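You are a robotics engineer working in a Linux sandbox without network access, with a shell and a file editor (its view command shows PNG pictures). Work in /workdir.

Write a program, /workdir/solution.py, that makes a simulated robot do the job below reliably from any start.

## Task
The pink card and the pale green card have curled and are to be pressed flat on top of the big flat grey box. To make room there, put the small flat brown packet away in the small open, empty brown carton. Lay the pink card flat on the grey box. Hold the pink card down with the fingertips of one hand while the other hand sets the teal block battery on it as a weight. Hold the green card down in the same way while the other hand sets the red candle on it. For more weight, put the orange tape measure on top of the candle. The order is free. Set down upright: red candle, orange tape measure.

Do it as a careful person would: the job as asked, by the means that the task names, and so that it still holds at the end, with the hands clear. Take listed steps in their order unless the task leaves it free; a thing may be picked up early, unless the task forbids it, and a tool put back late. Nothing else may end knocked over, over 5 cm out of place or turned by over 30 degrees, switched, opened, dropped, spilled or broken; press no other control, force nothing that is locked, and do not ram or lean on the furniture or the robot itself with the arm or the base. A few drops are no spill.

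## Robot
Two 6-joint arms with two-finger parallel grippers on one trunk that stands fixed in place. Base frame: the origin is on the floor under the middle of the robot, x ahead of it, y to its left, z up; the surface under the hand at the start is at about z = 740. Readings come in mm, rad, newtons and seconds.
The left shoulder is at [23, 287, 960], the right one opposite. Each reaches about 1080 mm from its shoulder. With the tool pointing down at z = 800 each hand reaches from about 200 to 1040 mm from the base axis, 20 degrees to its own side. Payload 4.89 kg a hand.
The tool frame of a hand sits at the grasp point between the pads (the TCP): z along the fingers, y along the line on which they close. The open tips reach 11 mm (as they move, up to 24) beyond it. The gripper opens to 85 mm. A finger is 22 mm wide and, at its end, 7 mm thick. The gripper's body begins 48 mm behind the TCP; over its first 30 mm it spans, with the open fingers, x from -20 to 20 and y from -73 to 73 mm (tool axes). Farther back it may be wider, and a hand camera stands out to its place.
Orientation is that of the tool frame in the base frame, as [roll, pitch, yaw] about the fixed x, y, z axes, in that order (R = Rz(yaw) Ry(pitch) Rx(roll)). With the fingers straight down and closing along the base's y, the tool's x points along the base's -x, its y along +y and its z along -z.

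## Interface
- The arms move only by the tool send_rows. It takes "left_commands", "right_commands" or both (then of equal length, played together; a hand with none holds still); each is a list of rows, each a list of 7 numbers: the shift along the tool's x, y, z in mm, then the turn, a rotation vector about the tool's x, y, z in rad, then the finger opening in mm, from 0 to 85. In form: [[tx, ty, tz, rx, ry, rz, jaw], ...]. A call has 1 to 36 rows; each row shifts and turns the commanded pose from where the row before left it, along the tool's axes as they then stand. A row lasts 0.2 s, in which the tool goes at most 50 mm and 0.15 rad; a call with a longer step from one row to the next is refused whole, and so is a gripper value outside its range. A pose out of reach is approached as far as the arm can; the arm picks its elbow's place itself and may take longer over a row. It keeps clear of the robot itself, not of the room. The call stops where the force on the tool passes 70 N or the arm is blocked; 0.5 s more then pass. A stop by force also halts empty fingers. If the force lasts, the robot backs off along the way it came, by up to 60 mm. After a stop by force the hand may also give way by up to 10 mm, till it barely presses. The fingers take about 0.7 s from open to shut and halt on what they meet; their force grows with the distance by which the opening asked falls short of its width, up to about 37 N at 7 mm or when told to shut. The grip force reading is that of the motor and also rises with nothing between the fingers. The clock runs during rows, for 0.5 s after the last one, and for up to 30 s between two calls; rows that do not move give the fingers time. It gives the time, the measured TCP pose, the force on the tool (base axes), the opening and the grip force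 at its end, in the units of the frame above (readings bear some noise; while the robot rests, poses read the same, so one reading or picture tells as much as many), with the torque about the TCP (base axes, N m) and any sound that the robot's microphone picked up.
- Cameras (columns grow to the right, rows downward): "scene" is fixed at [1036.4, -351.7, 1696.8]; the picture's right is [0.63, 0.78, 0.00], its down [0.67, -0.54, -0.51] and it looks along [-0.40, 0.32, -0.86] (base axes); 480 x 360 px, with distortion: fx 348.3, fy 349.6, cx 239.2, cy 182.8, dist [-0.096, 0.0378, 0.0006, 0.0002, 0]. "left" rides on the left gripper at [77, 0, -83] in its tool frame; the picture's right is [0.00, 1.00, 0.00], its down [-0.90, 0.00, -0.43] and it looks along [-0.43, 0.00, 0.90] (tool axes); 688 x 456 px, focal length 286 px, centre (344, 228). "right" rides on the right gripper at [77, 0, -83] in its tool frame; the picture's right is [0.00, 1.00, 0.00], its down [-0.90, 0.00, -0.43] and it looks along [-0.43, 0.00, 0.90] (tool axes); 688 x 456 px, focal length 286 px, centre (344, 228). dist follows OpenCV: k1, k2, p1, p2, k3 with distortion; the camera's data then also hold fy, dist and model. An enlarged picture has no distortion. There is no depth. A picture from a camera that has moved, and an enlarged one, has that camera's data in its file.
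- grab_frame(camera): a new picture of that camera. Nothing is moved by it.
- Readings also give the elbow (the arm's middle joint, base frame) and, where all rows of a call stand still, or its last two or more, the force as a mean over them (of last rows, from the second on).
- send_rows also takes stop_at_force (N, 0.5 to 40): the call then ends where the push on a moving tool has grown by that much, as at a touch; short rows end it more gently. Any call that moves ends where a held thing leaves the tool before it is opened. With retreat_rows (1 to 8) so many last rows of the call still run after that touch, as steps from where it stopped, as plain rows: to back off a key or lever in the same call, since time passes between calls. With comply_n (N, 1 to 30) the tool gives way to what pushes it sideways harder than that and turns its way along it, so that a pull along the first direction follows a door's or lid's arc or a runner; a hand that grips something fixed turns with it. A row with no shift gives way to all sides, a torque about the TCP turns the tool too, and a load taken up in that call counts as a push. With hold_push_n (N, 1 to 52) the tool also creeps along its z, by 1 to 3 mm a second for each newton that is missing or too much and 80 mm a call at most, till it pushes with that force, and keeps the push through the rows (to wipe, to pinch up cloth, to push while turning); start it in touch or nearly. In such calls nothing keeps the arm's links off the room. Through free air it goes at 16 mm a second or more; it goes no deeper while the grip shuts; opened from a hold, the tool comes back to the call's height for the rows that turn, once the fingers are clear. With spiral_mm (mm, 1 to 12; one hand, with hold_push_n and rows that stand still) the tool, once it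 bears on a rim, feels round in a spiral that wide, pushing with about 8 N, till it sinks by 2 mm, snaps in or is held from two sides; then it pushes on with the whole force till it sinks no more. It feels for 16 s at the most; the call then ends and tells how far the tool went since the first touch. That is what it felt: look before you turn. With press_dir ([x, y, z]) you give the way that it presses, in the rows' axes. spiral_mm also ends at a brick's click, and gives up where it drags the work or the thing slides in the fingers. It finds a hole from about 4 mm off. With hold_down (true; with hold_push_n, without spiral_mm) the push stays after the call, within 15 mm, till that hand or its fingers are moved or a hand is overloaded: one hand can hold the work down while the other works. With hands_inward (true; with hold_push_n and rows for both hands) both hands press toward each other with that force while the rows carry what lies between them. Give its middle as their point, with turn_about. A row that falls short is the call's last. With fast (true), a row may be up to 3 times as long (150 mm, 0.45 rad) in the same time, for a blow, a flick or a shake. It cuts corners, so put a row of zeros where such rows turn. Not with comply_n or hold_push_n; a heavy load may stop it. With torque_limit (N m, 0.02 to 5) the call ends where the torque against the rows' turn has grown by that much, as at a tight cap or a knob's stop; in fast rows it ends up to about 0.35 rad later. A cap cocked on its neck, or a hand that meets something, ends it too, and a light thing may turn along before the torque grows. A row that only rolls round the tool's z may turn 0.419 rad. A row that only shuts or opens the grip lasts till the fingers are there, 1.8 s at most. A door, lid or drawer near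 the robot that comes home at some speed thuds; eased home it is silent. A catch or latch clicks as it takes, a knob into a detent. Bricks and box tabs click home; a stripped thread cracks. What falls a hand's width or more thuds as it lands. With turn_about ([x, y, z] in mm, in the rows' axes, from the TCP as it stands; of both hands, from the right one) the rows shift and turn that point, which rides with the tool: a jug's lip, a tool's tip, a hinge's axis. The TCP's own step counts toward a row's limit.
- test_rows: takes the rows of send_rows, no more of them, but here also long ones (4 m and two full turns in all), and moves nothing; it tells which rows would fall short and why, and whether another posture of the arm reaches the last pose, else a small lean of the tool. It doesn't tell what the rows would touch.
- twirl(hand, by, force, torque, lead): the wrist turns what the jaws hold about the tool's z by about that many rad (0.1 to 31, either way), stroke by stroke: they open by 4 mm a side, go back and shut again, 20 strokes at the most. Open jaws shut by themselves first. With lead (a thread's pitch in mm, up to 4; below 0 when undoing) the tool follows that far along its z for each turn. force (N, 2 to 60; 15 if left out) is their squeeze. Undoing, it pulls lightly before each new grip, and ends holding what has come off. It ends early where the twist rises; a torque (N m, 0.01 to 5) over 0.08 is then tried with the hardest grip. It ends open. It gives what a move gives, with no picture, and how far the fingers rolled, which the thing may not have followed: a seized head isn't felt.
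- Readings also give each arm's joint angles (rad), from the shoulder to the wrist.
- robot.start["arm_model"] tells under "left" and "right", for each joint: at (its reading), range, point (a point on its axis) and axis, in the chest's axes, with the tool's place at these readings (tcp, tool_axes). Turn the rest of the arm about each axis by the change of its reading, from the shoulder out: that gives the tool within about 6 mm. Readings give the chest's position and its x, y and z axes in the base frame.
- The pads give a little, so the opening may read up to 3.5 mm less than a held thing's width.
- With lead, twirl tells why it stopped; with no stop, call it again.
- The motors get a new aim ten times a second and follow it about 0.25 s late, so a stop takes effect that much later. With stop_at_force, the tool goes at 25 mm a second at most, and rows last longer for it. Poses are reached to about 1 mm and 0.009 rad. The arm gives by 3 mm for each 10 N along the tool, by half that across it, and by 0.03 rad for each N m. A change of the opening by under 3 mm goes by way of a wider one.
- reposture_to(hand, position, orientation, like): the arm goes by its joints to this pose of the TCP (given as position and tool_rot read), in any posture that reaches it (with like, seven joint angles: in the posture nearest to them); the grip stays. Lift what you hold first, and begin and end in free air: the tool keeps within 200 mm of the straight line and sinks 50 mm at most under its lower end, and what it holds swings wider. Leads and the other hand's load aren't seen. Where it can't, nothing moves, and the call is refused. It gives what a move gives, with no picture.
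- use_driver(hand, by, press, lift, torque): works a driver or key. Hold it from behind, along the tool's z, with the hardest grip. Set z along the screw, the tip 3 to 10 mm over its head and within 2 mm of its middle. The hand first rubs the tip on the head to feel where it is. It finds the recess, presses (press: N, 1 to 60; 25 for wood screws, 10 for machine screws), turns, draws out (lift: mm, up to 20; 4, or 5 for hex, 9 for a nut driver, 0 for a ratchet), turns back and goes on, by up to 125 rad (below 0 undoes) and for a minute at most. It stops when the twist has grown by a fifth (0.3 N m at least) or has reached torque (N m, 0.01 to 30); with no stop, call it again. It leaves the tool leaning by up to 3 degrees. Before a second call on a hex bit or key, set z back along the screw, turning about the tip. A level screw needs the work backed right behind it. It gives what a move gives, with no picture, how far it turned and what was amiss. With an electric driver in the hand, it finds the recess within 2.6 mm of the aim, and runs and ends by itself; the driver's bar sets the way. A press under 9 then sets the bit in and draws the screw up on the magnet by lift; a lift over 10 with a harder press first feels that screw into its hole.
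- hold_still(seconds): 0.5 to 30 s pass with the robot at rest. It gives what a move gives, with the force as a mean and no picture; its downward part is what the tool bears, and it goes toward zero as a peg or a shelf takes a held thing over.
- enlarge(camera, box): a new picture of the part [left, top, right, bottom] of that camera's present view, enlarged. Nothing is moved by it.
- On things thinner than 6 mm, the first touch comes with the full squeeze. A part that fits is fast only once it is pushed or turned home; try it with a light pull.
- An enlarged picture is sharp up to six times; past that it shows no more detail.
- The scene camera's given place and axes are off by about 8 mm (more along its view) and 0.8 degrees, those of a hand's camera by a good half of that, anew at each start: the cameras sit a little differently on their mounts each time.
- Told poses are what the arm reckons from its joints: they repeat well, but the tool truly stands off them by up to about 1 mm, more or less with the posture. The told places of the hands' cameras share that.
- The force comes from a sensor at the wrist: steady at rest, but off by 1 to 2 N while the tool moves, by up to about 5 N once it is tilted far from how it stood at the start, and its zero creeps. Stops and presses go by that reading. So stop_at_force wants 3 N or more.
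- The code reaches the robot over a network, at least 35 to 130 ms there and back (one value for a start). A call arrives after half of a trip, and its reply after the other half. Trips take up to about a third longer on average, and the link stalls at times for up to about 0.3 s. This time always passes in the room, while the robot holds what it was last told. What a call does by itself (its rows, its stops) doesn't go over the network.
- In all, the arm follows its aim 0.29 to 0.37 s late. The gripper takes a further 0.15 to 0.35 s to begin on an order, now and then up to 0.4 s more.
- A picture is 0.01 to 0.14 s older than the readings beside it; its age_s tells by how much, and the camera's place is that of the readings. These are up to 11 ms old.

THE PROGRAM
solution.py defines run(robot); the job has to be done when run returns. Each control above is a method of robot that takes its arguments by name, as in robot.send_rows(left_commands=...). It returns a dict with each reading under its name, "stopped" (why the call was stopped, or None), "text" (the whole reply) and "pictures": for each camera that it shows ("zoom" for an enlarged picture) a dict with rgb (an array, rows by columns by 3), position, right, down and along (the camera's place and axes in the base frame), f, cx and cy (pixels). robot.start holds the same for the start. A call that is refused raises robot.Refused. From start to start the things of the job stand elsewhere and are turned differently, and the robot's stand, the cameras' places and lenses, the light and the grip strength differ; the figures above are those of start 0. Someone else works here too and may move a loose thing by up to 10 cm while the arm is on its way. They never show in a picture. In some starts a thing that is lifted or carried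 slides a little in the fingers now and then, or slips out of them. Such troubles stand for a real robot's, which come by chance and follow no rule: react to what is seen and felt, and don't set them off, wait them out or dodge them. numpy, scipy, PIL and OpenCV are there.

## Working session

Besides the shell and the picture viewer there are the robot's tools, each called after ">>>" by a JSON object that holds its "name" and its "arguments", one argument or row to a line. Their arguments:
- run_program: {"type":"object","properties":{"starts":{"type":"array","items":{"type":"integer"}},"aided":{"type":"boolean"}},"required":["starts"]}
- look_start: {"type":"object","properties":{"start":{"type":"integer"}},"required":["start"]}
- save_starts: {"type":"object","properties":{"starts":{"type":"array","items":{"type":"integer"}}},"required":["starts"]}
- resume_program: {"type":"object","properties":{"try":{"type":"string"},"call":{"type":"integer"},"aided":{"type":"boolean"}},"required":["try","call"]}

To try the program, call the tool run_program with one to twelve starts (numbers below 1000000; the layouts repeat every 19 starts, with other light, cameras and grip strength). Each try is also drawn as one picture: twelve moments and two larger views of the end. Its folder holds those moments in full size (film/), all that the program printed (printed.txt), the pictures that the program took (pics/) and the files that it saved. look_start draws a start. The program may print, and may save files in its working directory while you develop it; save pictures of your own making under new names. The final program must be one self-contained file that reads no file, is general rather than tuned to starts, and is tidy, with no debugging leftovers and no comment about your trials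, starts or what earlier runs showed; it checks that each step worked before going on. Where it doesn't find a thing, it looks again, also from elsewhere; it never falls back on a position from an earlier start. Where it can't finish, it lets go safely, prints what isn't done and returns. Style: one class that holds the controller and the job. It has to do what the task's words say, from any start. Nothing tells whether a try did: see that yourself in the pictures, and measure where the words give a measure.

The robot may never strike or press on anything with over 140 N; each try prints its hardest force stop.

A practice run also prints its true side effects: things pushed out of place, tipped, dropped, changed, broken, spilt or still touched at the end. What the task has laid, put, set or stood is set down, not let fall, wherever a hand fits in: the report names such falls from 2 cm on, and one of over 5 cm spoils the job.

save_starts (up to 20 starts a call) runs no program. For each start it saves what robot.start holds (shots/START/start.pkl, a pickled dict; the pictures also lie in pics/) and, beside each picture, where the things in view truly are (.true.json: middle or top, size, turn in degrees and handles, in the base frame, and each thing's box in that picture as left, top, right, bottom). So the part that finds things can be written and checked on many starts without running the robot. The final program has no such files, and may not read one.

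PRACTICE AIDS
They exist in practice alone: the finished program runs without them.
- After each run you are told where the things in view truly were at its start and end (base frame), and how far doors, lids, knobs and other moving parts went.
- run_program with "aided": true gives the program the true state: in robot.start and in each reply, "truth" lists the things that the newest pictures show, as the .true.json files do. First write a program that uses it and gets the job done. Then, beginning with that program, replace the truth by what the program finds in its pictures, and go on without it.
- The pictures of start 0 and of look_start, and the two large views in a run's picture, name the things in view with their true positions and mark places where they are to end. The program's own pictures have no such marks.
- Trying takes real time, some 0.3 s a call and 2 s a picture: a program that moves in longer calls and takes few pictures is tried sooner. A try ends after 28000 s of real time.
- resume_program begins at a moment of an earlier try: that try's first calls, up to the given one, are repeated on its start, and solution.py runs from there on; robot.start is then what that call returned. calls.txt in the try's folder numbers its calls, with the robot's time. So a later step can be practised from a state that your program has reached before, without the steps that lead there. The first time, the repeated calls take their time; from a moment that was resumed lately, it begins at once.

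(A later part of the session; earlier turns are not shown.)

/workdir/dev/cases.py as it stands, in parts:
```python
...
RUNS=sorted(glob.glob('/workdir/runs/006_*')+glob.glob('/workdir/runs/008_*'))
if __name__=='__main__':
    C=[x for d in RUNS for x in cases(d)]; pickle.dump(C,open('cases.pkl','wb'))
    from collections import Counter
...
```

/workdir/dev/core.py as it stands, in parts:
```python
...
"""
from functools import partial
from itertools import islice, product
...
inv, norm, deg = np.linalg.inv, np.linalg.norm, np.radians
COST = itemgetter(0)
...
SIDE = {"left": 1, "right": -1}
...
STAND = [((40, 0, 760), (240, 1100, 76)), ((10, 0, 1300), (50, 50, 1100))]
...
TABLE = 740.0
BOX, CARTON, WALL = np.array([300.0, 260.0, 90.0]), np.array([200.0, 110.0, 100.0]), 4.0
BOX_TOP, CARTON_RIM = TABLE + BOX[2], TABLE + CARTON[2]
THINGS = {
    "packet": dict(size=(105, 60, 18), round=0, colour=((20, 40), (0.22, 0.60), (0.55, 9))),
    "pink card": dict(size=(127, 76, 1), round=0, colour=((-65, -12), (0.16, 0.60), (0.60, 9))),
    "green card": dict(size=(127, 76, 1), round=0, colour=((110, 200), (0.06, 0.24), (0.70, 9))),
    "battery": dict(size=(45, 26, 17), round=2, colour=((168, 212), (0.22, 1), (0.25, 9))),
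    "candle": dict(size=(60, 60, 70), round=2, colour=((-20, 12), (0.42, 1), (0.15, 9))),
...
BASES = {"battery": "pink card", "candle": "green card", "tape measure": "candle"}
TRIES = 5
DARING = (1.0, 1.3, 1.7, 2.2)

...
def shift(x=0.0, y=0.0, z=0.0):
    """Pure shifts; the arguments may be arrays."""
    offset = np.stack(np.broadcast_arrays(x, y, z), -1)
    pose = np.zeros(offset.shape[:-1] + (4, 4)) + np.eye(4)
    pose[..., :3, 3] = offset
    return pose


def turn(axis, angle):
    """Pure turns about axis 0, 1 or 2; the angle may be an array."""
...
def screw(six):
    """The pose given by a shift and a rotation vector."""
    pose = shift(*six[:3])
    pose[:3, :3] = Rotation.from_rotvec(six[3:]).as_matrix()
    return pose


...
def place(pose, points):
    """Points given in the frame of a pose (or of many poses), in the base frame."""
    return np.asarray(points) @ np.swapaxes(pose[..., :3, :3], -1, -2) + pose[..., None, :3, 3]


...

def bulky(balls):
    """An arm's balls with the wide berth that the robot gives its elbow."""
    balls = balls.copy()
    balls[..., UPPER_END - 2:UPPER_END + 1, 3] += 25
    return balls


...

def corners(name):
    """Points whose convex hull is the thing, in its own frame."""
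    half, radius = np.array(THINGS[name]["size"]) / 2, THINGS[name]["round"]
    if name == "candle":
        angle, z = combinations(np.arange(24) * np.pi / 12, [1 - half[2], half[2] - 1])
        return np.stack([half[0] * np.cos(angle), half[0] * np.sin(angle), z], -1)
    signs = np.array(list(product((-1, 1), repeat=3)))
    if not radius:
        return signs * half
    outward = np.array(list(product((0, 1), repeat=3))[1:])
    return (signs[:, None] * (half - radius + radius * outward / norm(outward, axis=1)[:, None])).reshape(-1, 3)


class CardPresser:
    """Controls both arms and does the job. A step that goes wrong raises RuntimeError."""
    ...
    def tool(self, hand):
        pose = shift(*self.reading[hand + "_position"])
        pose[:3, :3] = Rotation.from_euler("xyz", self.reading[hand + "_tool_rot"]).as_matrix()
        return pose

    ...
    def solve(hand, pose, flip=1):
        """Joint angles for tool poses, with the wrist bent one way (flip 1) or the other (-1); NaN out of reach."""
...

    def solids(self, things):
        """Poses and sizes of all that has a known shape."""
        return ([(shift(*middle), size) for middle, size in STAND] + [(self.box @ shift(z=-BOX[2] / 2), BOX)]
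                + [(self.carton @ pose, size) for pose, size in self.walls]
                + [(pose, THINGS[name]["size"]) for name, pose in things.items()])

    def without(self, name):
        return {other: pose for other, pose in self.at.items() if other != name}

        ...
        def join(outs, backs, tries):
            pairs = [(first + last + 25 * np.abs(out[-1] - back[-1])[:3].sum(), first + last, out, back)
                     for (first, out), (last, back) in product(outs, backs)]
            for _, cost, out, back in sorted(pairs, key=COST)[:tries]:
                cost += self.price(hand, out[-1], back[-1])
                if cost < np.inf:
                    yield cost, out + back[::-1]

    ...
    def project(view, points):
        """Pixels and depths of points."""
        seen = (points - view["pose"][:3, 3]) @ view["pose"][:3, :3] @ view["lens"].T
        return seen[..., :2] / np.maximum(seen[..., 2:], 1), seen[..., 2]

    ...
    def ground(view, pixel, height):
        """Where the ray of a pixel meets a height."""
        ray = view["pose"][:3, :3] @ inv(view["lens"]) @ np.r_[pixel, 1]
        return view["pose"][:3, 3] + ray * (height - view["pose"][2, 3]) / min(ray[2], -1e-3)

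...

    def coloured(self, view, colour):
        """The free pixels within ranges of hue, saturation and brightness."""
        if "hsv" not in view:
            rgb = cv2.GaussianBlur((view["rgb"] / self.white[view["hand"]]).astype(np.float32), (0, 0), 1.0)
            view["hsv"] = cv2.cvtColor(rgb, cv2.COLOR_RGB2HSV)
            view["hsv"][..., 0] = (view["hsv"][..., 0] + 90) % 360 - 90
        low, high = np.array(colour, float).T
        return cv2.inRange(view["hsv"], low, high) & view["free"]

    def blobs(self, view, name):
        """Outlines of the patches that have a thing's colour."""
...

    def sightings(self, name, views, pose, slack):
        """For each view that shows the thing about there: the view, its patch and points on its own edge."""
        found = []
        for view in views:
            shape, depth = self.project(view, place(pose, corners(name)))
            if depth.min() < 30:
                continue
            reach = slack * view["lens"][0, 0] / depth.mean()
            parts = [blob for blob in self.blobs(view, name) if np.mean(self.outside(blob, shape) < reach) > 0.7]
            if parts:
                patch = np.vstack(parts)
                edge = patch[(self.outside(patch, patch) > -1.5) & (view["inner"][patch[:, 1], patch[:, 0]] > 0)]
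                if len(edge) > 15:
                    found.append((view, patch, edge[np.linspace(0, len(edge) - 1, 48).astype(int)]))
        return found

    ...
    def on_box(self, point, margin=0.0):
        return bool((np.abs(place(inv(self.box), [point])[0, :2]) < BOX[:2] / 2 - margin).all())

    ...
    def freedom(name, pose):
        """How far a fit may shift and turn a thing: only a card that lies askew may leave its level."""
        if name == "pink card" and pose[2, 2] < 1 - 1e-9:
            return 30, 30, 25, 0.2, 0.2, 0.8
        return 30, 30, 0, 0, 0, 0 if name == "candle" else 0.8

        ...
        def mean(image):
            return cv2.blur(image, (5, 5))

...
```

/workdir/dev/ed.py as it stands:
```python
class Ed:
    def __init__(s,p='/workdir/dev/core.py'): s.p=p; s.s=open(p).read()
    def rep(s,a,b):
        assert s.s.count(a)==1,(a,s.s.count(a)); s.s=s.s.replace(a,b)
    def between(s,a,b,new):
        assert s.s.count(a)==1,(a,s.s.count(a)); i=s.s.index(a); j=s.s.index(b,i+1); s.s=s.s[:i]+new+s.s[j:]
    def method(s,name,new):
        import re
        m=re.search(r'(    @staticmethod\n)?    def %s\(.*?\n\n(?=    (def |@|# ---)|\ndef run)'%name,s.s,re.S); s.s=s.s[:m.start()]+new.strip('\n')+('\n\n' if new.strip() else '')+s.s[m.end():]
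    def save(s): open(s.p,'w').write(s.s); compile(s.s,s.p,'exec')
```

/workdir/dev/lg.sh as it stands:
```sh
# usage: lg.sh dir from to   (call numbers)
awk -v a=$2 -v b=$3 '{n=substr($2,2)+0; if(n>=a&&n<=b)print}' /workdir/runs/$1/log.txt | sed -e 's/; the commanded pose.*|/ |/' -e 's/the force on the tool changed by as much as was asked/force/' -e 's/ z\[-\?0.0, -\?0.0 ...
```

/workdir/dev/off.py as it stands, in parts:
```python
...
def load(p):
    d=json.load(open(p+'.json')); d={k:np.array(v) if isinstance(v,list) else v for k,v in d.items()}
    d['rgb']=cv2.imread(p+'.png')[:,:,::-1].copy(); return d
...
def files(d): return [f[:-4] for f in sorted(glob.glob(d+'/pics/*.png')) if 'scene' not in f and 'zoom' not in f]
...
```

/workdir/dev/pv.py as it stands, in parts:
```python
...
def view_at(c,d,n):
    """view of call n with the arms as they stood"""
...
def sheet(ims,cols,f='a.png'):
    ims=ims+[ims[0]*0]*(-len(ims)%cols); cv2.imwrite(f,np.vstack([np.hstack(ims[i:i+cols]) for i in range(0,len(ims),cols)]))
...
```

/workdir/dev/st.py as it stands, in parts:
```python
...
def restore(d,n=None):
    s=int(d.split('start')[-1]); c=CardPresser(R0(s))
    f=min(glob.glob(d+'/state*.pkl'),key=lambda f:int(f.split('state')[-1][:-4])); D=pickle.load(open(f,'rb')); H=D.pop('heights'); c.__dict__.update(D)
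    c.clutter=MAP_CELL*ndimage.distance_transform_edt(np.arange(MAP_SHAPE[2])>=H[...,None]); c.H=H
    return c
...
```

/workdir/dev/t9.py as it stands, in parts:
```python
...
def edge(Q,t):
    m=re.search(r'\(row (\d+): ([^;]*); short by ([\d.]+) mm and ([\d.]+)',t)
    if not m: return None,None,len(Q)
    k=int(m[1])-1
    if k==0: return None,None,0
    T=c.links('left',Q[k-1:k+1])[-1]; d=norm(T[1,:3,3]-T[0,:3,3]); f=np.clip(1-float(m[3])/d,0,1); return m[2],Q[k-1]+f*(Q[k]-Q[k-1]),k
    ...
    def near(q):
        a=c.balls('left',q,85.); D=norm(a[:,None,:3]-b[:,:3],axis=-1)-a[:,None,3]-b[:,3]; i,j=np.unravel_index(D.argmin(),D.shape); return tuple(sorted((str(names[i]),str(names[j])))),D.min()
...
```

```bash
cd /workdir/dev; cat > v1.py <<'EOF'
from cases import *
C=pickle.load(open('cases.pkl','rb'))
_c={}
def ctl(d):
    if d not in _c:
        s=int(d.split('start')[-1]); c=CardPresser(R0(s)); f=min(glob.glob(d+'/state*.pkl'),key=lambda f:int(f.split('state')[-1][:-4])); D=pickle.load(open(f,'rb')); D.pop('heights'); c.__dict__.update(D); _c[d]=c
    return _c[d]
def get(s,n,name=None): return [x for x in C if x['d'].endswith('start%d'%s) and x['n']==n and (name is None or x['name'].startswith(name))][0]
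def views(x): c=ctl(x['d']); return [view_at(c,x['d'],n) for n in x['pics']]
def bestview(x):
    c=ctl(x['d']); V=views(x)
    def sc(v):
        p,z=c.project(v,x['true'][:3,3]); return z if z>30 and 0<p[0]<688 and 0<p[1]<456 else 1e9
    return min(V,key=sc)
def crop(c,v,T,r_mm=75,px=240):
    m,z=c.project(v,T[:3,3]); r=max(int(r_mm*v['lens'][0,0]/max(z,30)),8); x,y=np.clip(m,-100,780).astype(int)+500
    im=cv2.copyMakeBorder(np.clip(v['rgb']/c.white[v['hand']]*150,0,255).astype(np.uint8)[:,:,::-1],*[500]*4,0)
    return cv2.resize(im[y-r:y+r,x-r:x+r],(px,px),interpolation=cv2.INTER_CUBIC)
if __name__=='__main__':
    ims=[]
    for s,n,nm in [(23,54,'p'),(36,59,'p'),(36,96,'p'),(36,161,'g'),(5,129,'g'),(35,160,'g'),(25,103,'b'),(4,139,'t'),(26,151,'t'),(30,270,'t'),(31,159,'t'),(36,185,'t'),(26,176,'t'),(26,162,'t'),(35,248,'t'),(30,45,'p'),(31,36,'p'),(36,39,'p'),(36,213,'c'),(29,151,'c'),(26,93,'b'),(3,100,'b'),(36,122,'b'),(37,118,'c')]:
        x=get(s,n,nm); im=crop(ctl(x['d']),bestview(x),x['true'],90 if 'card' in x['name'] or 'pack' in x['name'] else 70); cv2.putText(im,'%d/%d'%(s,n),(2,14),0,.5,(255,255,0)); ims.append(im)
    sheet(ims,6)
EOF
python3 v1.py
```

```text
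(no output)
```

View /workdir/dev/a.png

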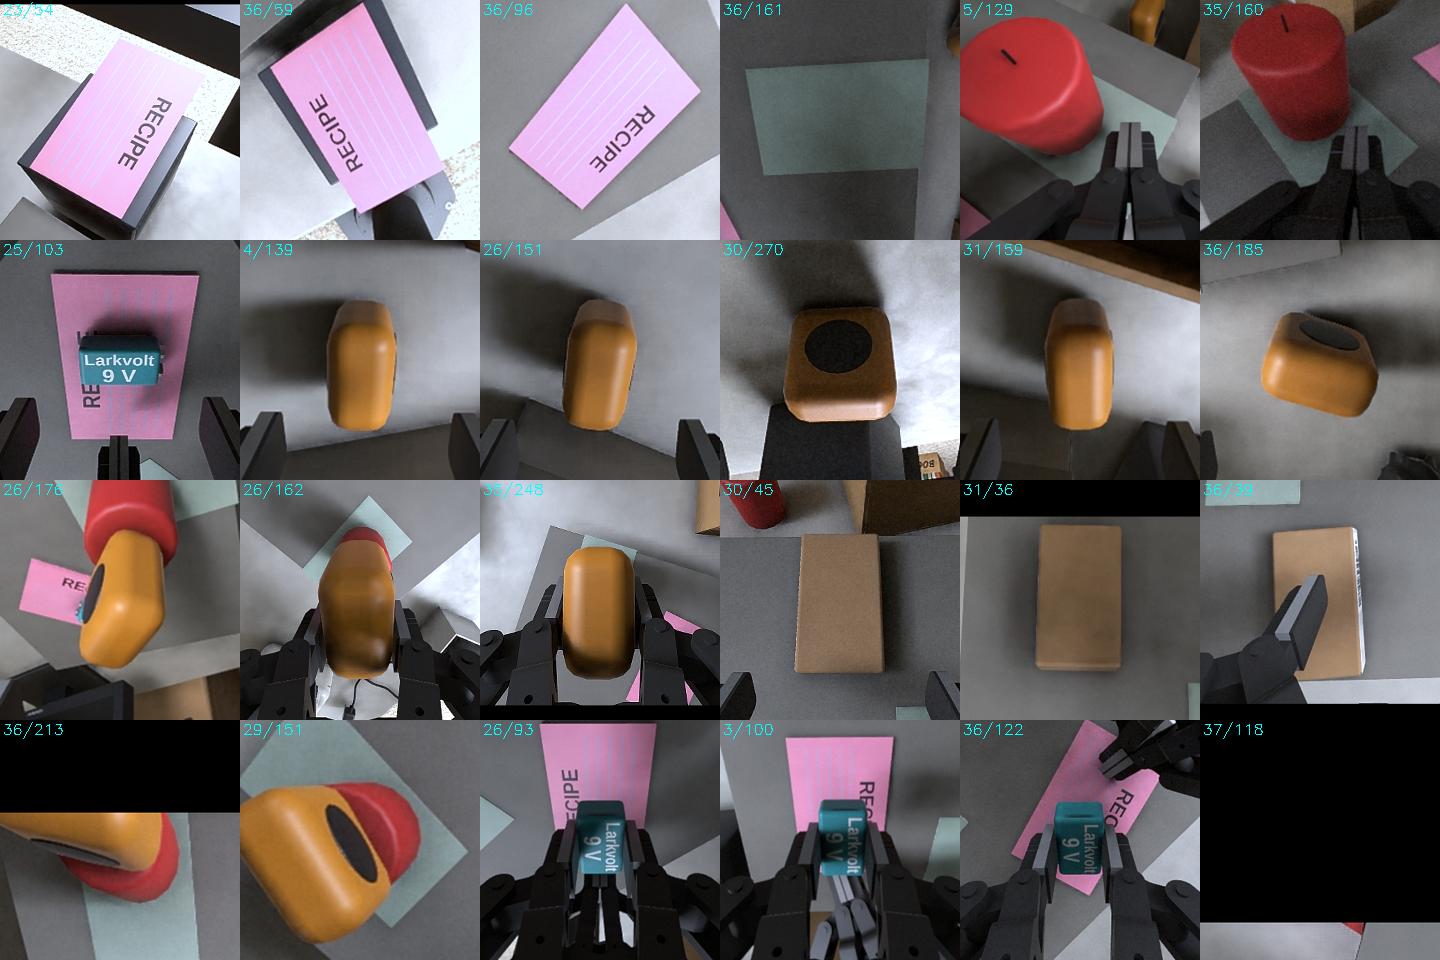

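```bash
cd /workdir/dev; cp core.py core_v2.py; cat > e4.py <<'EOF'
from ed import Ed
e=Ed()
e.rep('''TRIES = 5
''','''RIM_POINTS = 48
TRIES = 5
''')
e.rep('''def bulky(balls):''','''def screened(eye, points, solids):
    """Which points are hidden from an eye by one of the boxes."""
    poses, sizes = (np.array(part, float) for part in zip(*solids))
    start = place(inv(poses), [eye])
    way, half = place(inv(poses), points) - start + 1e-9, sizes[:, None] / 2 + 2
    faces = np.array([-half - start, half - start]) / way
    enter, leave = faces.min(0).max(-1), faces.max(0).min(-1)
    return ((enter < leave) & (leave > 0) & (enter < 1 - 10 / norm(way, axis=-1))).any(0)


def bulky(balls):''')
e.rep('''def corners(name):''','''@cache
def corners(name):''')
e.rep('from functools import partial','from functools import cache, partial')
e.method('solids','''
    def solids(self, things):
        """Poses and sizes of all that has a known shape."""
        box = [] if self.box is None else [(self.box @ shift(z=-BOX[2] / 2), BOX)]
        return (box + [(shift(*middle), size) for middle, size in STAND]
                + [(self.carton @ pose, size) for pose, size in self.walls]
                + [(pose, THINGS[name]["size"]) for name, pose in things.items()])
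''')
e.method('coloured','''
    def shades(self, view, rgb):
        """Hue, saturation and brightness of pixels of a view."""
        hsv = cv2.cvtColor((rgb / self.white[view["hand"]]).astype(np.float32), cv2.COLOR_RGB2HSV)
        hsv[..., 0] = (hsv[..., 0] + 90) % 360 - 90
        return hsv

    def coloured(self, view, colour):
        """The free pixels within ranges of hue, saturation and brightness."""
        if "hsv" not in view:
            view["hsv"] = self.shades(view, cv2.GaussianBlur(view["rgb"].astype(np.float32), (0, 0), 1.0))
        low, high = np.array(colour, float).T
        return cv2.inRange(view["hsv"], low, high) & view["free"]

    @staticmethod
    def probe(image, pixels):
        """An image's values at a grid of pixels."""
        return cv2.remap(image, pixels.astype(np.float32), None, cv2.INTER_LINEAR)
''')
e.method('outside','')
e.method('sightings','')
e.method('overlap','')
e.method('fit','''
    def rim(self, view, points, solids):
        """Points spread round the outline of a convex shape, as far as a view shows it, and the outward normals."""
        pixels, depth = self.project(view, points)
        if depth.min() < 25:
            return points[:0], pixels[:0]
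        ring = cv2.convexHull(pixels.astype(np.float32), returnPoints=False)[:, 0]
        ring = np.r_[ring, ring[0]]
        sides = np.diff(pixels[ring], axis=0)
        ends = np.r_[0, np.cumsum(norm(sides, axis=1))]
        marks = (np.arange(RIM_POINTS) + 0.5) / RIM_POINTS * ends[-1]
        rim = np.stack([np.interp(marks, ends, column) for column in points[ring].T], -1)
        normals = sides[np.searchsorted(ends, marks) - 1, ::-1] * (1, -1)
        shown = self.probe(view["inner"], self.project(view, rim)[0][None])[0] > 0
        shown &= ~screened(view["pose"][:3, 3], rim, solids)
        return rim[shown], normals[shown] / norm(normals[shown], axis=1)[:, None]

    def trace(self, view, name, pose, reach, solids):
        """Searches across a thing's outline for where its hue really ends.

        Returns a row for each point: its place, the outward direction, how far out the edge is, how plain it is
        (0 to 1), and how far off it may well be.
        """
        points, normals = self.rim(view, place(pose, corners(name)), solids)
        if not len(points):
            return np.zeros((0, 9))
        pixels, depth = self.project(view, points)
        scale = depth / view["lens"][0, 0]
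        steps = np.linspace(-1, 1, 41) * np.maximum(1.25 * reach / scale, 12)[:, None]
        grid = pixels[:, None] + steps[..., None] * normals[:, None]
        grid = grid[:, :, None] + np.arange(-1, 2)[:, None] * (normals[:, None, None, ::-1] * (1.5, -1.5))
        colours = self.probe(view["rgb"], grid.reshape(len(points), -1, 2)).reshape(grid.shape[:3] + (3,)).mean(2)
        hue, saturation, light = np.moveaxis(self.shades(view, colours), -1, 0)
        (low, high), (faint, _), _ = THINGS[name]["colour"]
        tint = saturation * light / (light + 0.08) * np.clip(1 - np.maximum(low - hue, hue - high) / 8, 0, 1)
        contrast = (tint[:, 2:-6] - tint[:, 6:-2]) / (tint[:, 8:] + 0.03 + faint / 4)
        contrast = np.maximum(contrast, 0) * self.probe(view["inner"], grid[:, 4:-4, 1])
        offsets = steps[:, 4:-4] * scale[:, None]
        found = np.arange(len(points)), (np.sqrt(contrast) / (1 + (1.5 * offsets / reach) ** 2)).argmax(1)
        outward = np.c_[normals, -((pixels - view["lens"][:2, 2]) * normals).sum(1) / view["lens"][0, 0]]
        return np.c_[points, outward @ view["pose"][:3, :3].T, offsets[found],
                     np.clip(2.5 * contrast[found] - 0.5, 0, 1), 1.5 + 1.2 * scale]

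    def fit(self, name, views, pose, spread, axes=np.eye(3), slack=25.0):
        """Fits a thing's outline to the views, shifting and turning it by about spread along the axes.

        Returns the pose and, for each view, the share of the outline in sight and how much of that lies on an edge.
        """
        loads = {load[0]: self.tool(hand) @ inv(load[1]) for hand, load in self.held.items() if load}
        solids = self.solids({other: where for other, where in {**self.at, **loads}.items() if other != name})
        frame, x = shift(*pose[:3, 3]), np.zeros(6)
        frame[:3, :3] = axes
        rest = inv(frame) @ pose
        for reach in np.geomspace(slack, 5, 7) if np.any(spread) else ():
            rows = np.vstack([self.trace(view, name, pose, reach, solids) for view in views])
            points, outward, (offsets, plain, doubt) = rows[:, :3], rows[:, 3:6], rows[:, 6:].T
            slopes = np.c_[outward @ axes, np.cross(points - pose[:3, 3], outward) @ axes] * spread
            wanted = offsets + slopes @ x
            for width in (reach, reach / 2, reach / 3, reach / 3):
                weighted = slopes.T * plain / doubt ** 2 / (1 + ((wanted - slopes @ x) / width) ** 2) ** 2
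                x = np.linalg.solve(weighted @ slopes + np.eye(6), weighted @ wanted)
            pose = frame @ screw(x * spread) @ rest
        scores = np.zeros((len(views), 2))
        for score, view in zip(scores, views):
            offsets, plain, doubt = self.trace(view, name, pose, 6.0, solids)[:, 6:].T
            score[:] = len(plain) / RIM_POINTS, (plain / (1 + (offsets / doubt) ** 4)).sum() / max(len(plain), 1)
        return pose, scores
''')
e.save()
EOF
python3 e4.py; cat > v2.py <<'EOF'
from v1 import *
import collections
def setup(x):
    c=ctl(x['d']); V=views(x); c.at=dict(x['others']); c.held={h:None for h in SIDE}; return c,V
def sym(x): return x['name']!='candle'
def show(c,v,name,pose,true,px=240,r=70):
    im=crop(c,v,true,r,px); m,z=c.project(v,true[:3,3]); R=max(int(r*v['lens'][0,0]/max(z,30)),8); o=np.clip(m,-100,780).astype(int)-R; k=px/2/R
    rows=c.trace(v,name,pose,6.,c.solids(c.without(name)))
    for row in rows:
        a=(c.project(v,row[:3])[0]-o+.5)*k; b=(c.project(v,row[:3]+row[3:6]/norm(row[3:6])**2*row[6])[0]-o+.5)*k
        cv2.circle(im,a.astype(int).tolist(),1,(255,255,255),-1); cv2.circle(im,b.astype(int).tolist(),2,(0,int(255*row[7]),int(255*(1-row[7]))),-1)
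    return im
if __name__=='__main__':
    rng=np.random.default_rng(0); R=collections.defaultdict(list); t=0
    for x in C[int(sys.argv[1])::int(sys.argv[2])]:
        if x['kind']!='track' or x['tilt']>10 or x['true'][2,3]<735: continue
        c,V=setup(x); T=x['true']; a=rng.uniform(0,7)
        T0=shift(12*np.cos(a),12*np.sin(a))@T@turn(2,rng.normal(0,.1))
        t-=time.time(); pose,sc=c.fit(x['name'],V,T0,c.freedom(x['name'],T)); t+=time.time()
        i=(sc[:,0]*sc[:,1]).argmax(); R[x['name']].append((norm(pose[:3,3]-T[:3,3]),*sc[i],int(x['d'].split('start')[-1]),x['n']))
    print('time',t)
    for n,r in R.items():
        r=np.array(r); ok=r[:,1]>.3; print(n,len(r),ok.sum(),'err',np.percentile(r[ok,0],[50,90,100]),'score',np.percentile(r[ok,2],[2,10,50]))
        print('   ',' | '.join('%d/%d e%.0f %.2f %.2f'%(b[3],b[4],*b[:3]) for b in r[ok] if b[0]>5.5 or b[2]<.65))
EOF
time python3 v2.py 0 1
```

```text
time 8.000055074691772
packet 48 48 err [1.12 3.1  9.65] score [0.77 0.93 0.97]
    30/36 e10 1.00 0.98
pink card 218 218 err [ 2.28  6.27 20.92] score [0.68 0.78 0.96]
    1/53 e17 1.00 0.68 | 13/56 e7 0.96 1.00 | 2/61 e7 1.00 0.97 | 3/53 e7 1.00 0.99 | 3/60 e7 1.00 0.99 | 5/50 e6 1.00 0.98 | 5/57 e8 0.94 1.00 | 8/125 e9 1.00 1.00 | 23/52 e8 0.98 0.73 | 23/54 e3 1.00 0.48 | 23/58 e11 1.00 0.77 | 23/60 e8 0.81 0.52 | 23/62 e8 0.92 1.00 | 23/64 e21 1.00 0.69 | 25/58 e8 0.94 1.00 | 26/58 e6 1.00 1.00 | 29/57 e6 1.00 1.00 | 33/74 e7 0.75 1.00 | 33/167 e8 0.98 1.00 | 33/195 e8 1.00 1.00 | 36/59 e7 1.00 0.78 | 36/61 e7 1.00 0.85 | 36/67 e12 1.00 0.42 | 36/69 e11 1.00 0.99 | 36/79 e7 0.92 0.80 | 37/52 e6 1.00 1.00 | 37/54 e7 1.00 1.00
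green card 130 129 err [1.21 1.98 9.67] score [0.83 0.95 1.  ]
    26/65 e10 0.38 0.89
battery 71 68 err [1.18 2.54 4.42] score [0.74 0.83 0.96]
    
candle 146 142 err [ 1.01  1.9  17.3 ] score [0.72 0.94 0.99]
    11/113 e17 1.00 0.99
tape measure 128 126 err [1.07 2.17 4.36] score [0.79 0.85 0.95]
    
real	0m30.400s
user	0m26.385s
sys	0m1.027s
```

```bash
cd /workdir/dev; cat > v3.py <<'EOF'
from v2 import *
ims=[]
for a in sys.argv[1:]:
    s,n,nm=a.split('/'); x=get(int(s),int(n),nm); c,V=setup(x); v=bestview(x)
    T=x['true']; pose,sc=c.fit(x['name'],V,T,c.freedom(x['name'],T))
    im=show(c,v,x['name'],pose,T,240,95 if 'card' in x['name'] or 'pack' in x['name'] else 70); cv2.putText(im,a,(2,14),0,.5,(255,255,0)); ims.append(im)
    px=c.project(v,place(T,[(-40,0,0),(0,0,0),(40,0,0)]))[0]; col=c.probe(v['rgb'],px[None]); print(a,sc.ravel(),col[0].tolist(),c.shades(v,col)[0].round(2).tolist(),c.white[v['hand']])
sheet(ims,6)
EOF
python3 v3.py 23/54/p 23/60/p 36/67/p 1/53/p 23/64/p 36/59/p
```

```text
23/54/p [1.   0.46] [[253, 230, 246], [246, 207, 228], [244, 194, 216]] [[246.19000244140625, 0.1899999976158142, 1.9800000190734863], [263.3800048828125, 0.2199999988079071, 1.8300000429153442], [-84.27999877929688, 0.2199999988079071, 1.7400000095367432]] [154.47 143.86 124.37]
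23/60/p [0.81 0.54] [[253, 234, 252], [254, 224, 247], [245, 211, 235]] [[241.6999969482422, 0.20000000298023224, 2.0299999713897705], [252.2100067138672, 0.2199999988079071, 1.9900000095367432], [256.95001220703125, 0.2199999988079071, 1.8899999856948853]] [154.47 143.86 124.37]
36/67/p [1.   0.43] [[255, 233, 254], [253, 216, 247], [255, 212, 243]] [[242.92999267578125, 0.1899999976158142, 1.9500000476837158], [256.82000732421875, 0.23000000417232513, 1.899999976158142], [262.5299987792969, 0.23000000417232513, 1.8600000143051147]] [159.57 147.47 130.3 ]
1/53/p [1.   0.75] [[219, 187, 210], [216, 177, 200], [208, 166, 191]] [[262.3800048828125, 0.2199999988079071, 1.8200000524520874], [-88.58999633789062, 0.2199999988079071, 1.7300000190734863], [-85.04000091552734, 0.23999999463558197, 1.649999976158142]] [139.61 131.7  115.46]
23/64/p [1.   0.66] [[244, 211, 231], [241, 200, 218], [238, 189, 206]] [[257.3500061035156, 0.20999999344348907, 1.8600000143051147], [268.1300048828125, 0.20999999344348907, 1.75], [-80.23999786376953, 0.20999999344348907, 1.659999966621399]] [154.47 143.86 124.37]
36/59/p [1.  0.8] [[255, 213, 245], [251, 198, 228], [246, 187, 217]] [[261.1499938964844, 0.23000000417232513, 1.8799999952316284], [-86.05999755859375, 0.23000000417232513, 1.75], [-78.69000244140625, 0.23999999463558197, 1.6699999570846558]] [159.57 147.47 130.3 ]
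```

```bash
cd /workdir/dev; cat > t11.py <<'EOF'
from v2 import *
for s in (23,36,31,27):
    d=[r for r in RUNS if r.endswith('start%d'%s)][0]; c=ctl(d)
    for h in SIDE:
        F=[f for f in files(d) if f.endswith(h)][:24]
        p=np.vstack([cv2.blur(load(f)['rgb'],(3,3))[::5,::5].reshape(-1,3) for f in F]).astype(float)+.5; w=c.white[h]
        q=p/w; p=p[np.ptp(q,axis=1)<.22*q.max(1)]
        print(s,h,(w/w[1]).round(2),' '.join('%d:%s'%(g,'%.2f,%.2f'%tuple(np.median(p[abs(p[:,1]-g)<6][:,::2]/p[abs(p[:,1]-g)<6][:,1:2],0))) for g in (40,70,100,130,160,180,200,215,230,245) if (abs(p[:,1]-g)<6).sum()>50))
EOF
python3 t11.py
```

```text
23 left [1.1  1.   0.89] 40:1.10,0.92 70:1.11,0.89 100:1.09,0.92 130:1.09,0.92 160:1.08,0.91 180:1.08,0.92 200:1.07,0.92 215:1.09,0.91 230:1.08,0.91 245:1.05,0.91
23 right [1.07 1.   0.86] 40:1.09,0.87 70:1.05,0.92 100:1.07,0.86 130:1.07,0.87 160:1.06,0.87 180:1.06,0.88 200:1.06,0.89 215:1.06,0.89 230:1.05,0.89 245:1.03,0.90
36 left [1.07 1.   0.88] 40:1.05,0.92 70:1.07,0.88 100:1.06,0.89 130:1.06,0.89 160:1.06,0.90 180:1.08,0.89 200:1.06,0.90 215:1.04,0.92 230:0.99,1.01
36 right [1.08 1.   0.88] 40:1.10,0.89 70:1.07,0.93 100:1.07,0.90 130:1.08,0.89 160:1.07,0.88 180:1.07,0.89 200:1.07,0.91 215:1.06,0.91 230:1.06,0.91 245:1.03,0.91
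31 left [1.09 1.   0.86] 40:1.08,0.89 70:1.09,0.86 100:1.08,0.88 130:1.08,0.87 160:1.07,0.87 180:1.07,0.88 200:1.09,0.87 215:1.08,0.88 230:1.06,0.89
31 right [1.11 1.   0.85] 40:1.12,0.86 70:1.12,0.84 100:1.10,0.86 130:1.09,0.86 160:1.08,0.87 180:1.09,0.88 200:1.10,0.86 215:1.10,0.86 230:1.06,0.90 245:1.02,0.98
27 left [1.12 1.   0.86] 40:1.13,0.87 70:1.15,0.83 100:1.13,0.84 130:1.12,0.85 160:1.12,0.85 180:1.12,0.85 200:1.13,0.85 215:1.09,0.87 230:1.08,0.88 245:1.05,0.91
27 right [1.09 1.   0.87] 40:1.10,0.89 70:1.10,0.85 100:1.10,0.86 130:1.09,0.87 160:1.09,0.88 180:1.09,0.89 200:1.10,0.87 215:1.08,0.88
```

```bash
cd /workdir/dev; cat > t12.py <<'EOF'
from v2 import *
def tool_at(d,n,h):
    c=ctl(d); last=None
    for l in open(d+'/texts.txt'):
        if int(l.split()[0])<=n and 'left_position' in l: last=l
    for k in ('position','tool_rot'): c.reading[h+'_'+k]=json.loads(re.search(h+'_'+k+r': (\[[^]]*\])',last)[1])
    return c.tool(h)
G=[]
for d in RUNS:
    grips=[(int(l.split()[1][1:]),l.split()[4]) for l in open(d+'/log.txt') if '=set_jaw' in l and float(l.split()[3])<50 and float(l.split()[3])!=20]
    out=[]
    for x in C:
        if x['d']!=d or x['kind']!='check_grasp': continue
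        n,h=[g for g in grips if g[0]<x['n']][-1]
        prev=[y for y in C if y['d']==d and y['name']==x['name'] and y['kind']=='track' and y['n']<n][-1]
        g=inv(tool_at(d,n,h))@prev['true']; T=tool_at(d,x['n'],h); nom=T@g
        e=T[:3,:3].T@(x['true'][:3,3]-nom[:3,3]); tl=np.degrees(np.arccos(min(1,nom[2,2])))
        x['nominal']=nom; x['hand']=h; G.append(x)
        out.append('%s%d %s%s'%(x['name'][0],x['n'],e.round().astype(int).tolist(),' t%.0f/%.0f'%(tl,x['tilt']) if abs(tl-x['tilt'])>3 else ''))
    print(d[-2:],' '.join(out))
pickle.dump(G,open('grasps.pkl','wb'))
EOF
python3 t12.py
```

```text
t1 p65 [0, -4, -1] b92 [0, -4, 0] c126 [-1, -2, 0] t149 [1, 2, 0]
11 p70 [0, -5, -1] b100 [-1, 0, -1]
13 p69 [0, 5, 1] t25/21 b95 [0, -2, 0] c126 [0, -1, 0] t150 [1, 0, 1]
t2 p68 [0, -5, 0] p71 [0, -5, 0] p74 [0, -5, 0] b104 [0, -2, 0] c132 [1, -1, 3] t152 [0, 0, 4] b185 [0, -2, 3]
t3 p70 [0, -9, 0] t25/21 b100 [1, 0, 0] b102 [0, 1, 0] b104 [0, 0, 0] c132 [0, 0, 0] t157 [0, -2, 0]
t4 p73 [1, -6, 1] t25/21 b100 [0, 0, 0] c128 [1, 0, 0] t157 [0, -2, 5] t0/6
t5 p64 [0, -4, 0] b90 [0, -2, 1] c121 [0, 1, 0] t163 [0, -2, 0] t222 [-1, 0, 1]
t8 
23 p75 [0, -6, 0] t24/19 b102 [0, -1, 0] c130 [-1, -1, 0] t159 [-1, 0, 0]
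25 p65 [0, -7, -1] b95 [0, 0, 1] c121 [4, 0, 33] c123 [4, -1, 33] t190 [-1, -2, 2]
26 p65 [-1, -6, 0] b93 [0, 0, 0] b110 [0, 0, 2] c138 [2, -1, 19] c140 [2, -1, 19] t162 [1, 4, 0] t189 [0, 2, 0]
27 p66 [0, 7, 0]
29 p64 [0, -6, 0] b90 [0, -1, 0] c116 [0, 1, 0] t139 [1, -1, 1]
30 p124 [0, -6, 0] t26/21 b154 [0, 0, 0] c259 [-1, 5, 0] t285 [0, 0, 0]
31 p75 [-2, -8, 5] t26/22 b105 [1, -2, 1] c133 [1, 0, 1] t214 [0, -3, 6] t275 [1, -3, 0]
33 p66 [16, -5, -23] b92 [0, -2, 3] c120 [1, 0, 0] t155 [1, 1, 0] t183 [0, 2, 0] t260 [-1, 2, 0] t0/89 b301 [1, 1, 2]
34 p66 [1, -9, 0] t26/19 b96 [0, 0, 0] c124 [1, 0, 0] t144 [2, 0, 3]
35 p96 [0, -6, 0] b124 [0, -2, 0] c152 [0, -1, 0] c183 [0, -1, 0] t203 [0, 1, 0] t211 [0, 1, 0] t215 [0, 1, -1] t223 [1, 1, 0] t248 [-1, -1, 0] t306 [-1, -1, 0]
36 p86 [0, -3, 1] t26/23 b118 [0, -1, 0] b120 [0, -1, 0] b122 [-1, -1, 0] b124 [-1, 0, 0] b141 [-1, -1, 0] b143 [0, -2, 0] c174 [0, -1, 0] t201 [0, 0, 0] c287 [34, -1, 31]
37 p68 [-2, -9, 6] t26/20 b96 [0, -2, 0] c172 [0, 0, 0] t0/90 t191 [0, 0, 0] t195 [0, 1, 0] t203 [0, 1, 0] t221 [0, -2, 7]
```

```bash
cd /workdir/dev; cat > e5.py <<'EOF'
from ed import Ed
e=Ed()
e.rep('colour=((-65, -12), (0.16, 0.60), (0.60, 9))','colour=((-110, -12), (0.16, 0.60), (0.50, 9))')
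e.rep('(0.06, 0.24), (0.70, 9))','(0.06, 0.24), (0.50, 9))')
e.rep("(hsv[..., 0] + 90) % 360 - 90","(hsv[..., 0] + 130) % 360 - 130")
e.rep('''        Returns the pose and, for each view, the share of the outline in sight and how much of that lies on an edge.
''','''        Returns its merit (up to 0.4 for each view), how much of the outline in sight lies on an edge, and the pose.
''')
e.between('''        scores = np.zeros((len(views), 2))''','''    def on_box(''','''        merit, agreeing = 0.0, []
        for view in views:
            offsets, plain, doubt = self.trace(view, name, pose, 6.0, solids)[:, 6:].T
            agrees = plain / (1 + (offsets / doubt) ** 4)
            merit += max((agrees - 0.6).sum() / RIM_POINTS, -0.1)
            agreeing.extend(agrees)
        return merit, sum(agreeing) / (len(agreeing) + 1), pose

''')
e.method('rests','''
    @staticmethod
    def rests(name):
        """The ways a thing may rest: its axes, the height of its middle, and whether it is on the box."""
        sides = {"candle": (1,), "battery": (1, 0), "tape measure": (1, 0)}.get(name, ())
        size = np.array(THINGS[name]["size"])
        ways = [(axes, level + np.abs(axes[2, :3]) @ size / 2, level > TABLE)
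                for axes in (np.eye(4), *(turn(axis, np.pi / 2) for axis in sides)) for level in (TABLE, BOX_TOP)]
        if name == "tape measure":
            ways.append((np.eye(4), BOX_TOP + THINGS["candle"]["size"][2] + 1 + size[2] / 2, True))
        if name == "pink card":
            ways.append((turn(1, 1e-3), BOX_TOP + 20, False))
        return ways
''')
e.rep('''0 if name == "candle" else 0.8''','''0 if name == "candle" and pose[2, 2] > 0.9 else 0.8''')
e.method('locate','''
    def guesses(self, name, views, near):
        """Where the patches of a thing's colour suggest it may rest: the middle and the axes."""
        size, found = np.array(THINGS[name]["size"], float), []
        for axes, height, boxed in self.rests(name):
            spots = []
            for view in views:
                for blob in self.blobs(view, name):
                    spot = self.ground(view, (blob.min(0) + blob.max(0)) / 2, height)
                    scale = self.project(view, spot)[1] / view["lens"][0, 0]
                    area = cv2.contourArea(cv2.convexHull(blob)) * scale ** 2
                    within = norm(spot[:2] - self.centre) < 900 if near is None else norm(spot[:2] - near[:2, 3]) < 250
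                    if within and 0.2 < area * size.min() / size.prod() < 2.6:
                        spots += [spot] if self.box is None or self.on_box(spot) == boxed else []
            spots = np.reshape(spots, (-1, 3))
            for _ in range(3):
                if len(spots):
                    close = norm(spots[:, None] - spots, axis=-1) < 28
                    group = close[close.sum(1).argmax()]
                    found.append((group.sum(), np.median(spots[group], 0), axes))
                    spots = spots[~group]
        return [(spot, axes) for count, spot, axes in found if count > 0.3 * max(map(COST, found))]

    def locate(self, name, views, near=None, least=0.3):
        """Finds a thing in the views, with more than the least merit, and notes its pose; returns that merit or 0."""
        best = (least, None)
        for spot, axes in self.guesses(name, views, near):
            chosen = [view for view in views if (np.abs(self.project(view, spot)[0] / view["lens"][:2, 2] - 1) < 1.1).all()]
            chosen = sorted(chosen, key=lambda view: norm(view["pose"][:3, 3] - spot))[:6]
            spread = self.freedom(name, axes)
            for yaw in np.arange(4 if spread[5] else 1) * np.pi / 4 if chosen else ():
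                merit, _, pose = self.fit(name, chosen, shift(*spot) @ turn(2, yaw) @ axes, spread, slack=32.0)
                best = max(best, (merit * (1 if axes[2, 2] == 1 else 0.9), pose), key=COST)
        if best[1] is None:
            return 0.0
        self.at[name] = self.right_way_up(name, best[1], views, near)
        return best[0]

    def right_way_up(self, name, pose, views, before):
        """A lying thing's pose with z toward its top: the candle's wick, or else the end that fell forward."""
        def wick(pose):
            middle = place(pose, [(0, 0, THINGS[name]["size"][2] / 2 + 6)])[0]
            for view in views:
                pixel, depth = self.project(view, middle)
                grid = pixel + np.mgrid[-9:10, -9:10].T * 0.7 * view["lens"][0, 0] / max(depth, 30)
                light = self.probe(view["rgb"], grid).max(2) + np.float32(20)
                yield (1 - light / cv2.morphologyEx(light, cv2.MORPH_CLOSE, np.ones((7, 7))))[4:-4, 4:-4].max()

        both = [pose, pose @ turn(0, np.pi)]
        if pose[2, 2] > 0.5:
            return pose
        if name == "candle":
            return max(both, key=lambda pose: sum(wick(pose)))
        forward = np.zeros(3) if before is None else pose[:3, 3] - place(before, [(0, 0, -200)])[0]
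        return max(both, key=lambda pose: pose[:3, 2] @ forward)
''')
e.method('track','''
    def track(self, name, views):
        """Corrects a thing's pose from new views, or finds it nearby; returns the merit, or 0 if it is not seen."""
        known = self.at[name]
        merit, agreeing, pose = self.fit(name, views, known, self.freedom(name, known))
        if merit < 0.1 or agreeing < 0.87:
            elsewhere = self.locate(name, views, known, max(1.2 * merit, 0.15))
            if elsewhere or merit < 0.1:
                return elsewhere
        self.at[name] = pose
        return merit
''')
e.method('check_grasp','''
    def check_grasp(self, hand, views):
        """Corrects where the held thing sits between the fingers, if it has plainly slid or swung."""
        (name, grasp), tool, best = self.held[hand], self.tool(hand), 0.0
        for slide, swing in ((0, 0), (8, 0), (8, 0.1)):
            merit, _, pose = self.fit(name, views, tool @ inv(grasp), (slide, 0, slide, 0, swing, 0), tool[:3, :3])
            if merit > best + 0.05:
                best, self.held[hand] = merit, (name, inv(pose) @ tool)
''')
e.save()
EOF
python3 e5.py; sed -i 's/pose,sc=c.fit(x\[.name.\],V,T,c.freedom(x\[.name.\],T))/m,ag,pose=c.fit(x["name"],V,T,c.freedom(x["name"],T)); sc=np.array([m,ag])/' v3.py
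cat > v4.py <<'EOF'
from v2 import *
G=pickle.load(open('grasps.pkl','rb')); last=None; out=[]
for x in G:
    c,V=setup(x); h=x['hand']; T=c.tool(h); c.held[h]=(x['name'],inv(x['nominal'])@T)
    m0,a0,_=c.fit(x['name'],V,x['nominal'],np.zeros(6))
    c.check_grasp(h,V); pose=T@inv(c.held[h][1]); m1,a1,_=c.fit(x['name'],V,pose,np.zeros(6))
    e0,e1=(norm(p[:3,3]-x['true'][:3,3]) for p in (x['nominal'],pose)); sw=np.degrees(Rotation.from_matrix(pose[:3,:3].T@x['nominal'][:3,:3]).magnitude())
    if e1>4 or abs(e1-e0)>.1 or a0<.6: out.append('%s/%d/%s e%.0f>%.0f m%.2f>%.2f a%.2f>%.2f sw%.0f'%(x['d'].split('start')[-1],x['n'],x['name'][0],e0,e1,m0,m1,a0,a1,sw))
print(len(G)); print('\n'.join(out))
EOF
python3 v4.py
```

```text
100
1/65/p e4>5 m0.10>0.16 a0.70>0.77 sw0
1/126/c e2>2 m-0.09>-0.09 a0.34>0.34 sw0
1/149/t e2>3 m0.10>0.17 a0.72>0.83 sw0
11/70/p e5>6 m0.00>0.13 a0.59>0.76 sw0
13/69/p e6>6 m0.06>0.06 a0.65>0.65 sw0
13/95/b e2>2 m-0.03>-0.03 a0.49>0.49 sw0
13/150/t e1>2 m0.24>0.32 a0.82>0.90 sw4
2/68/p e5>5 m0.12>0.12 a0.80>0.80 sw0
2/71/p e5>6 m-0.05>0.10 a0.48>0.75 sw0
2/74/p e5>5 m0.12>0.12 a0.81>0.81 sw0
2/104/b e2>2 m-0.01>-0.01 a0.54>0.54 sw0
3/70/p e9>9 m-0.05>-0.05 a0.53>0.53 sw0
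3/102/b e1>12 m0.02>0.11 a0.64>0.88 sw7
3/157/t e2>2 m-0.06>-0.06 a0.50>0.50 sw0
4/73/p e6>6 m-0.10>-0.10 a0.34>0.34 sw0
4/157/t e6>2 m0.06>0.20 a0.67>0.83 sw0
5/64/p e4>6 m0.12>0.20 a0.72>0.80 sw0
5/163/t e2>5 m0.18>0.28 a0.73>0.82 sw5
23/75/p e6>6 m0.09>0.17 a0.69>0.77 sw0
23/130/c e1>7 m0.03>0.09 a0.65>0.82 sw0
23/159/t e1>2 m0.16>0.23 a0.73>0.81 sw0
25/65/p e7>7 m0.09>0.15 a0.76>0.87 sw0
25/95/b e1>3 m0.04>0.12 a0.69>0.93 sw0
25/121/c e33>18 m-0.01>0.08 a0.53>0.73 sw0
25/123/c e34>20 m-0.03>0.06 a0.50>0.70 sw0
26/65/p e6>6 m-0.06>-0.06 a0.52>0.52 sw0
26/138/c e19>10 m-0.04>0.08 a0.47>0.74 sw0
26/140/c e19>10 m-0.02>0.10 a0.52>0.80 sw0
26/162/t e5>5 m-0.06>-0.06 a0.51>0.51 sw0
26/189/t e2>3 m0.04>0.08 a0.64>0.69 sw0
27/66/p e7>7 m-0.10>-0.10 a0.23>0.23 sw0
29/64/p e6>6 m0.00>0.00 a0.00>0.00 sw0
30/124/p e6>6 m-0.10>-0.10 a0.31>0.31 sw0
30/259/c e5>5 m-0.01>-0.01 a0.56>0.56 sw0
31/75/p e9>9 m-0.10>-0.10 a0.39>0.39 sw0
31/133/c e2>2 m0.01>0.19 a0.60>0.94 sw0
31/214/t e7>3 m0.01>0.17 a0.53>0.76 sw0
31/275/t e3>4 m-0.02>0.05 a0.54>0.64 sw0
33/66/p e28>28 m-0.10>-0.10 a0.34>0.34 sw0
33/92/b e4>4 m-0.08>-0.08 a0.33>0.33 sw0
34/66/p e9>10 m-0.05>0.07 a0.50>0.70 sw0
34/144/t e3>1 m0.15>0.28 a0.77>0.90 sw0
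35/96/p e6>8 m-0.10>0.07 a0.28>0.67 sw0
35/124/b e2>2 m0.05>0.05 a0.72>0.73 sw0
35/152/c e1>2 m0.18>0.25 a0.87>0.96 sw0
35/248/t e1>2 m0.15>0.21 a0.83>0.92 sw0
35/306/t e1>1 m0.12>0.20 a0.71>0.80 sw0
36/118/b e1>3 m0.03>0.05 a0.66>0.72 sw0
36/201/t e1>3 m0.18>0.33 a0.76>0.91 sw7
36/287/c e46>46 m-0.10>-0.10 a0.20>0.20 sw0
37/68/p e11>10 m-0.10>0.13 a0.35>0.86 sw3
37/172/c e1>1 m-0.10>-0.10 a0.03>0.03 sw0
37/221/t e7>3 m0.03>0.11 a0.62>0.72 sw0
```

```bash
cd /workdir/dev; cat > v5.py <<'EOF'
from v2 import *
G=pickle.load(open('grasps.pkl','rb')); ims=[]
for a in sys.argv[1:]:
    s,n=a.split('/'); x=[g for g in G if g['d'].endswith('start'+s) and g['n']==int(n)][0]
    c,V=setup(x); h=x['hand']; T=c.tool(h); c.held[h]=(x['name'],inv(x['nominal'])@T); c.check_grasp(h,V); pose=T@inv(c.held[h][1])
    true=x['nominal'].copy(); true[:3,3]=x['true'][:3,3]; v=V[-1]
    ims+=[show(c,v,x['name'],p,x['nominal'],300,65) for p in (true,pose)]
    print(a,(T[:3,:3].T@(pose[:3,3]-true[:3,3])).round(),c.fit(x['name'],V,true,np.zeros(6))[:2],T[:3,2])
sheet(ims,4)
EOF
python3 v5.py 25/121 26/138 3/102 1/126; bash lg.sh 008_start25 104 130
```

```text
25/121 [  3.   0. -18.] (np.float64(0.2129951704956261), np.float64(0.9564358586588909)) [ 0.11 -0.07 -0.99]
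26/138 [  2.   1. -10.] (np.float64(0.17973778406290827), np.float64(0.9490179841312868)) [-0.05  0.12 -0.99]
3/102 [-8. -1.  8.] (np.float64(0.041119074004927376), np.float64(0.6858572220147822)) [-0.4  -0.55 -0.74]
1/126 [1. 2. 0.] (np.float64(-0.010059874998927536), np.float64(0.5430066315816567)) [-0.38 -0.05 -0.92]
#104 =travel left <[500.8, 355, 863.9] y170 z[0.12, -0.02, -0.99]> gap 85.0 q[-0.18 0.07 2.33 2.53 1.53 -0.35]
#106 =track candle True <[512.8, 351.8, 775] y0> TRUE [513, 352, 775] y138.0 t0 [0.95]
#106 =settle 1.15
#109 =set_jaw 45.00 left <[512.4, 352.2, 786.3] y170 z[0.13, -0.03, -0.99]> gap 59.6
#110 find green card
#111 =travel right <[685.8, 50.1, 977.7] y-150 z[0, 0, -1]> gap 85.0 q[ 0.47 0.73 0.99 1.72 1.57 -0.05]
#112 =track green card True <[642.9, 26.4, 830.5] y-3> TRUE [643, 25, 830] y176.0 t90 [0.96]
#113 =travel right <[692.6, 22, 907.3] y-43 z[-0.37, 0.34, -0.87]> gap 0.0 q[ 0.29 0.85 0.97 1.54 1.12 -2.15]
#115 =track green card True <[640.3, 26.7, 830.5] y-4> TRUE [643, 25, 830] y176.0 t90 [0.97]
#115 =settle 2.66
#118 stop: stopped in row 9 (right hand): force | []
#118 =touch_down -0.08 right <[689.3, 21.6, 857.5] y-44 z[-0.36, 0.35, -0.87]> gap 0.0
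#119 =hold_down right <[689.6, 21.5, 857] y-44 z[-0.36, 0.35, -0.87]> gap 0.0
#119 carry left . . A
#120 =travel left <[627.7, 27.7, 922.6] y151 z[0.11, -0.07, -0.99]> gap 58.8 q[ 0.4 0.49 1.57 2.19 1.55 -0.1 ]
#121 =check_grasp <[628.7, 26.5, 875.7] y-19> TRUE [628, 27, 878] y124.0 t0 [0.98]
#122 =travel left <[627.2, 29.1, 957.8] y151 z[0.11, -0.07, -0.99]> gap 58.8 q[ 0.4 0.45 1.53 2.11 1.55 -0.1 ]
#123 =check_grasp <[628.2, 27.9, 910.9] y-19> TRUE [627, 28, 913] y124.0 t0 [0.96]
#126 stop: stopped in row 12 (left hand): force | []
#126 =touch_down -1.91 left <[627.1, 28.8, 911] y151 z[0.11, -0.07, -0.99]> gap 58.8
#127 =set_jaw 83.80 left <[627.6, 29.1, 911.1] y152 z[0.11, -0.06, -0.99]> gap 84.4
```

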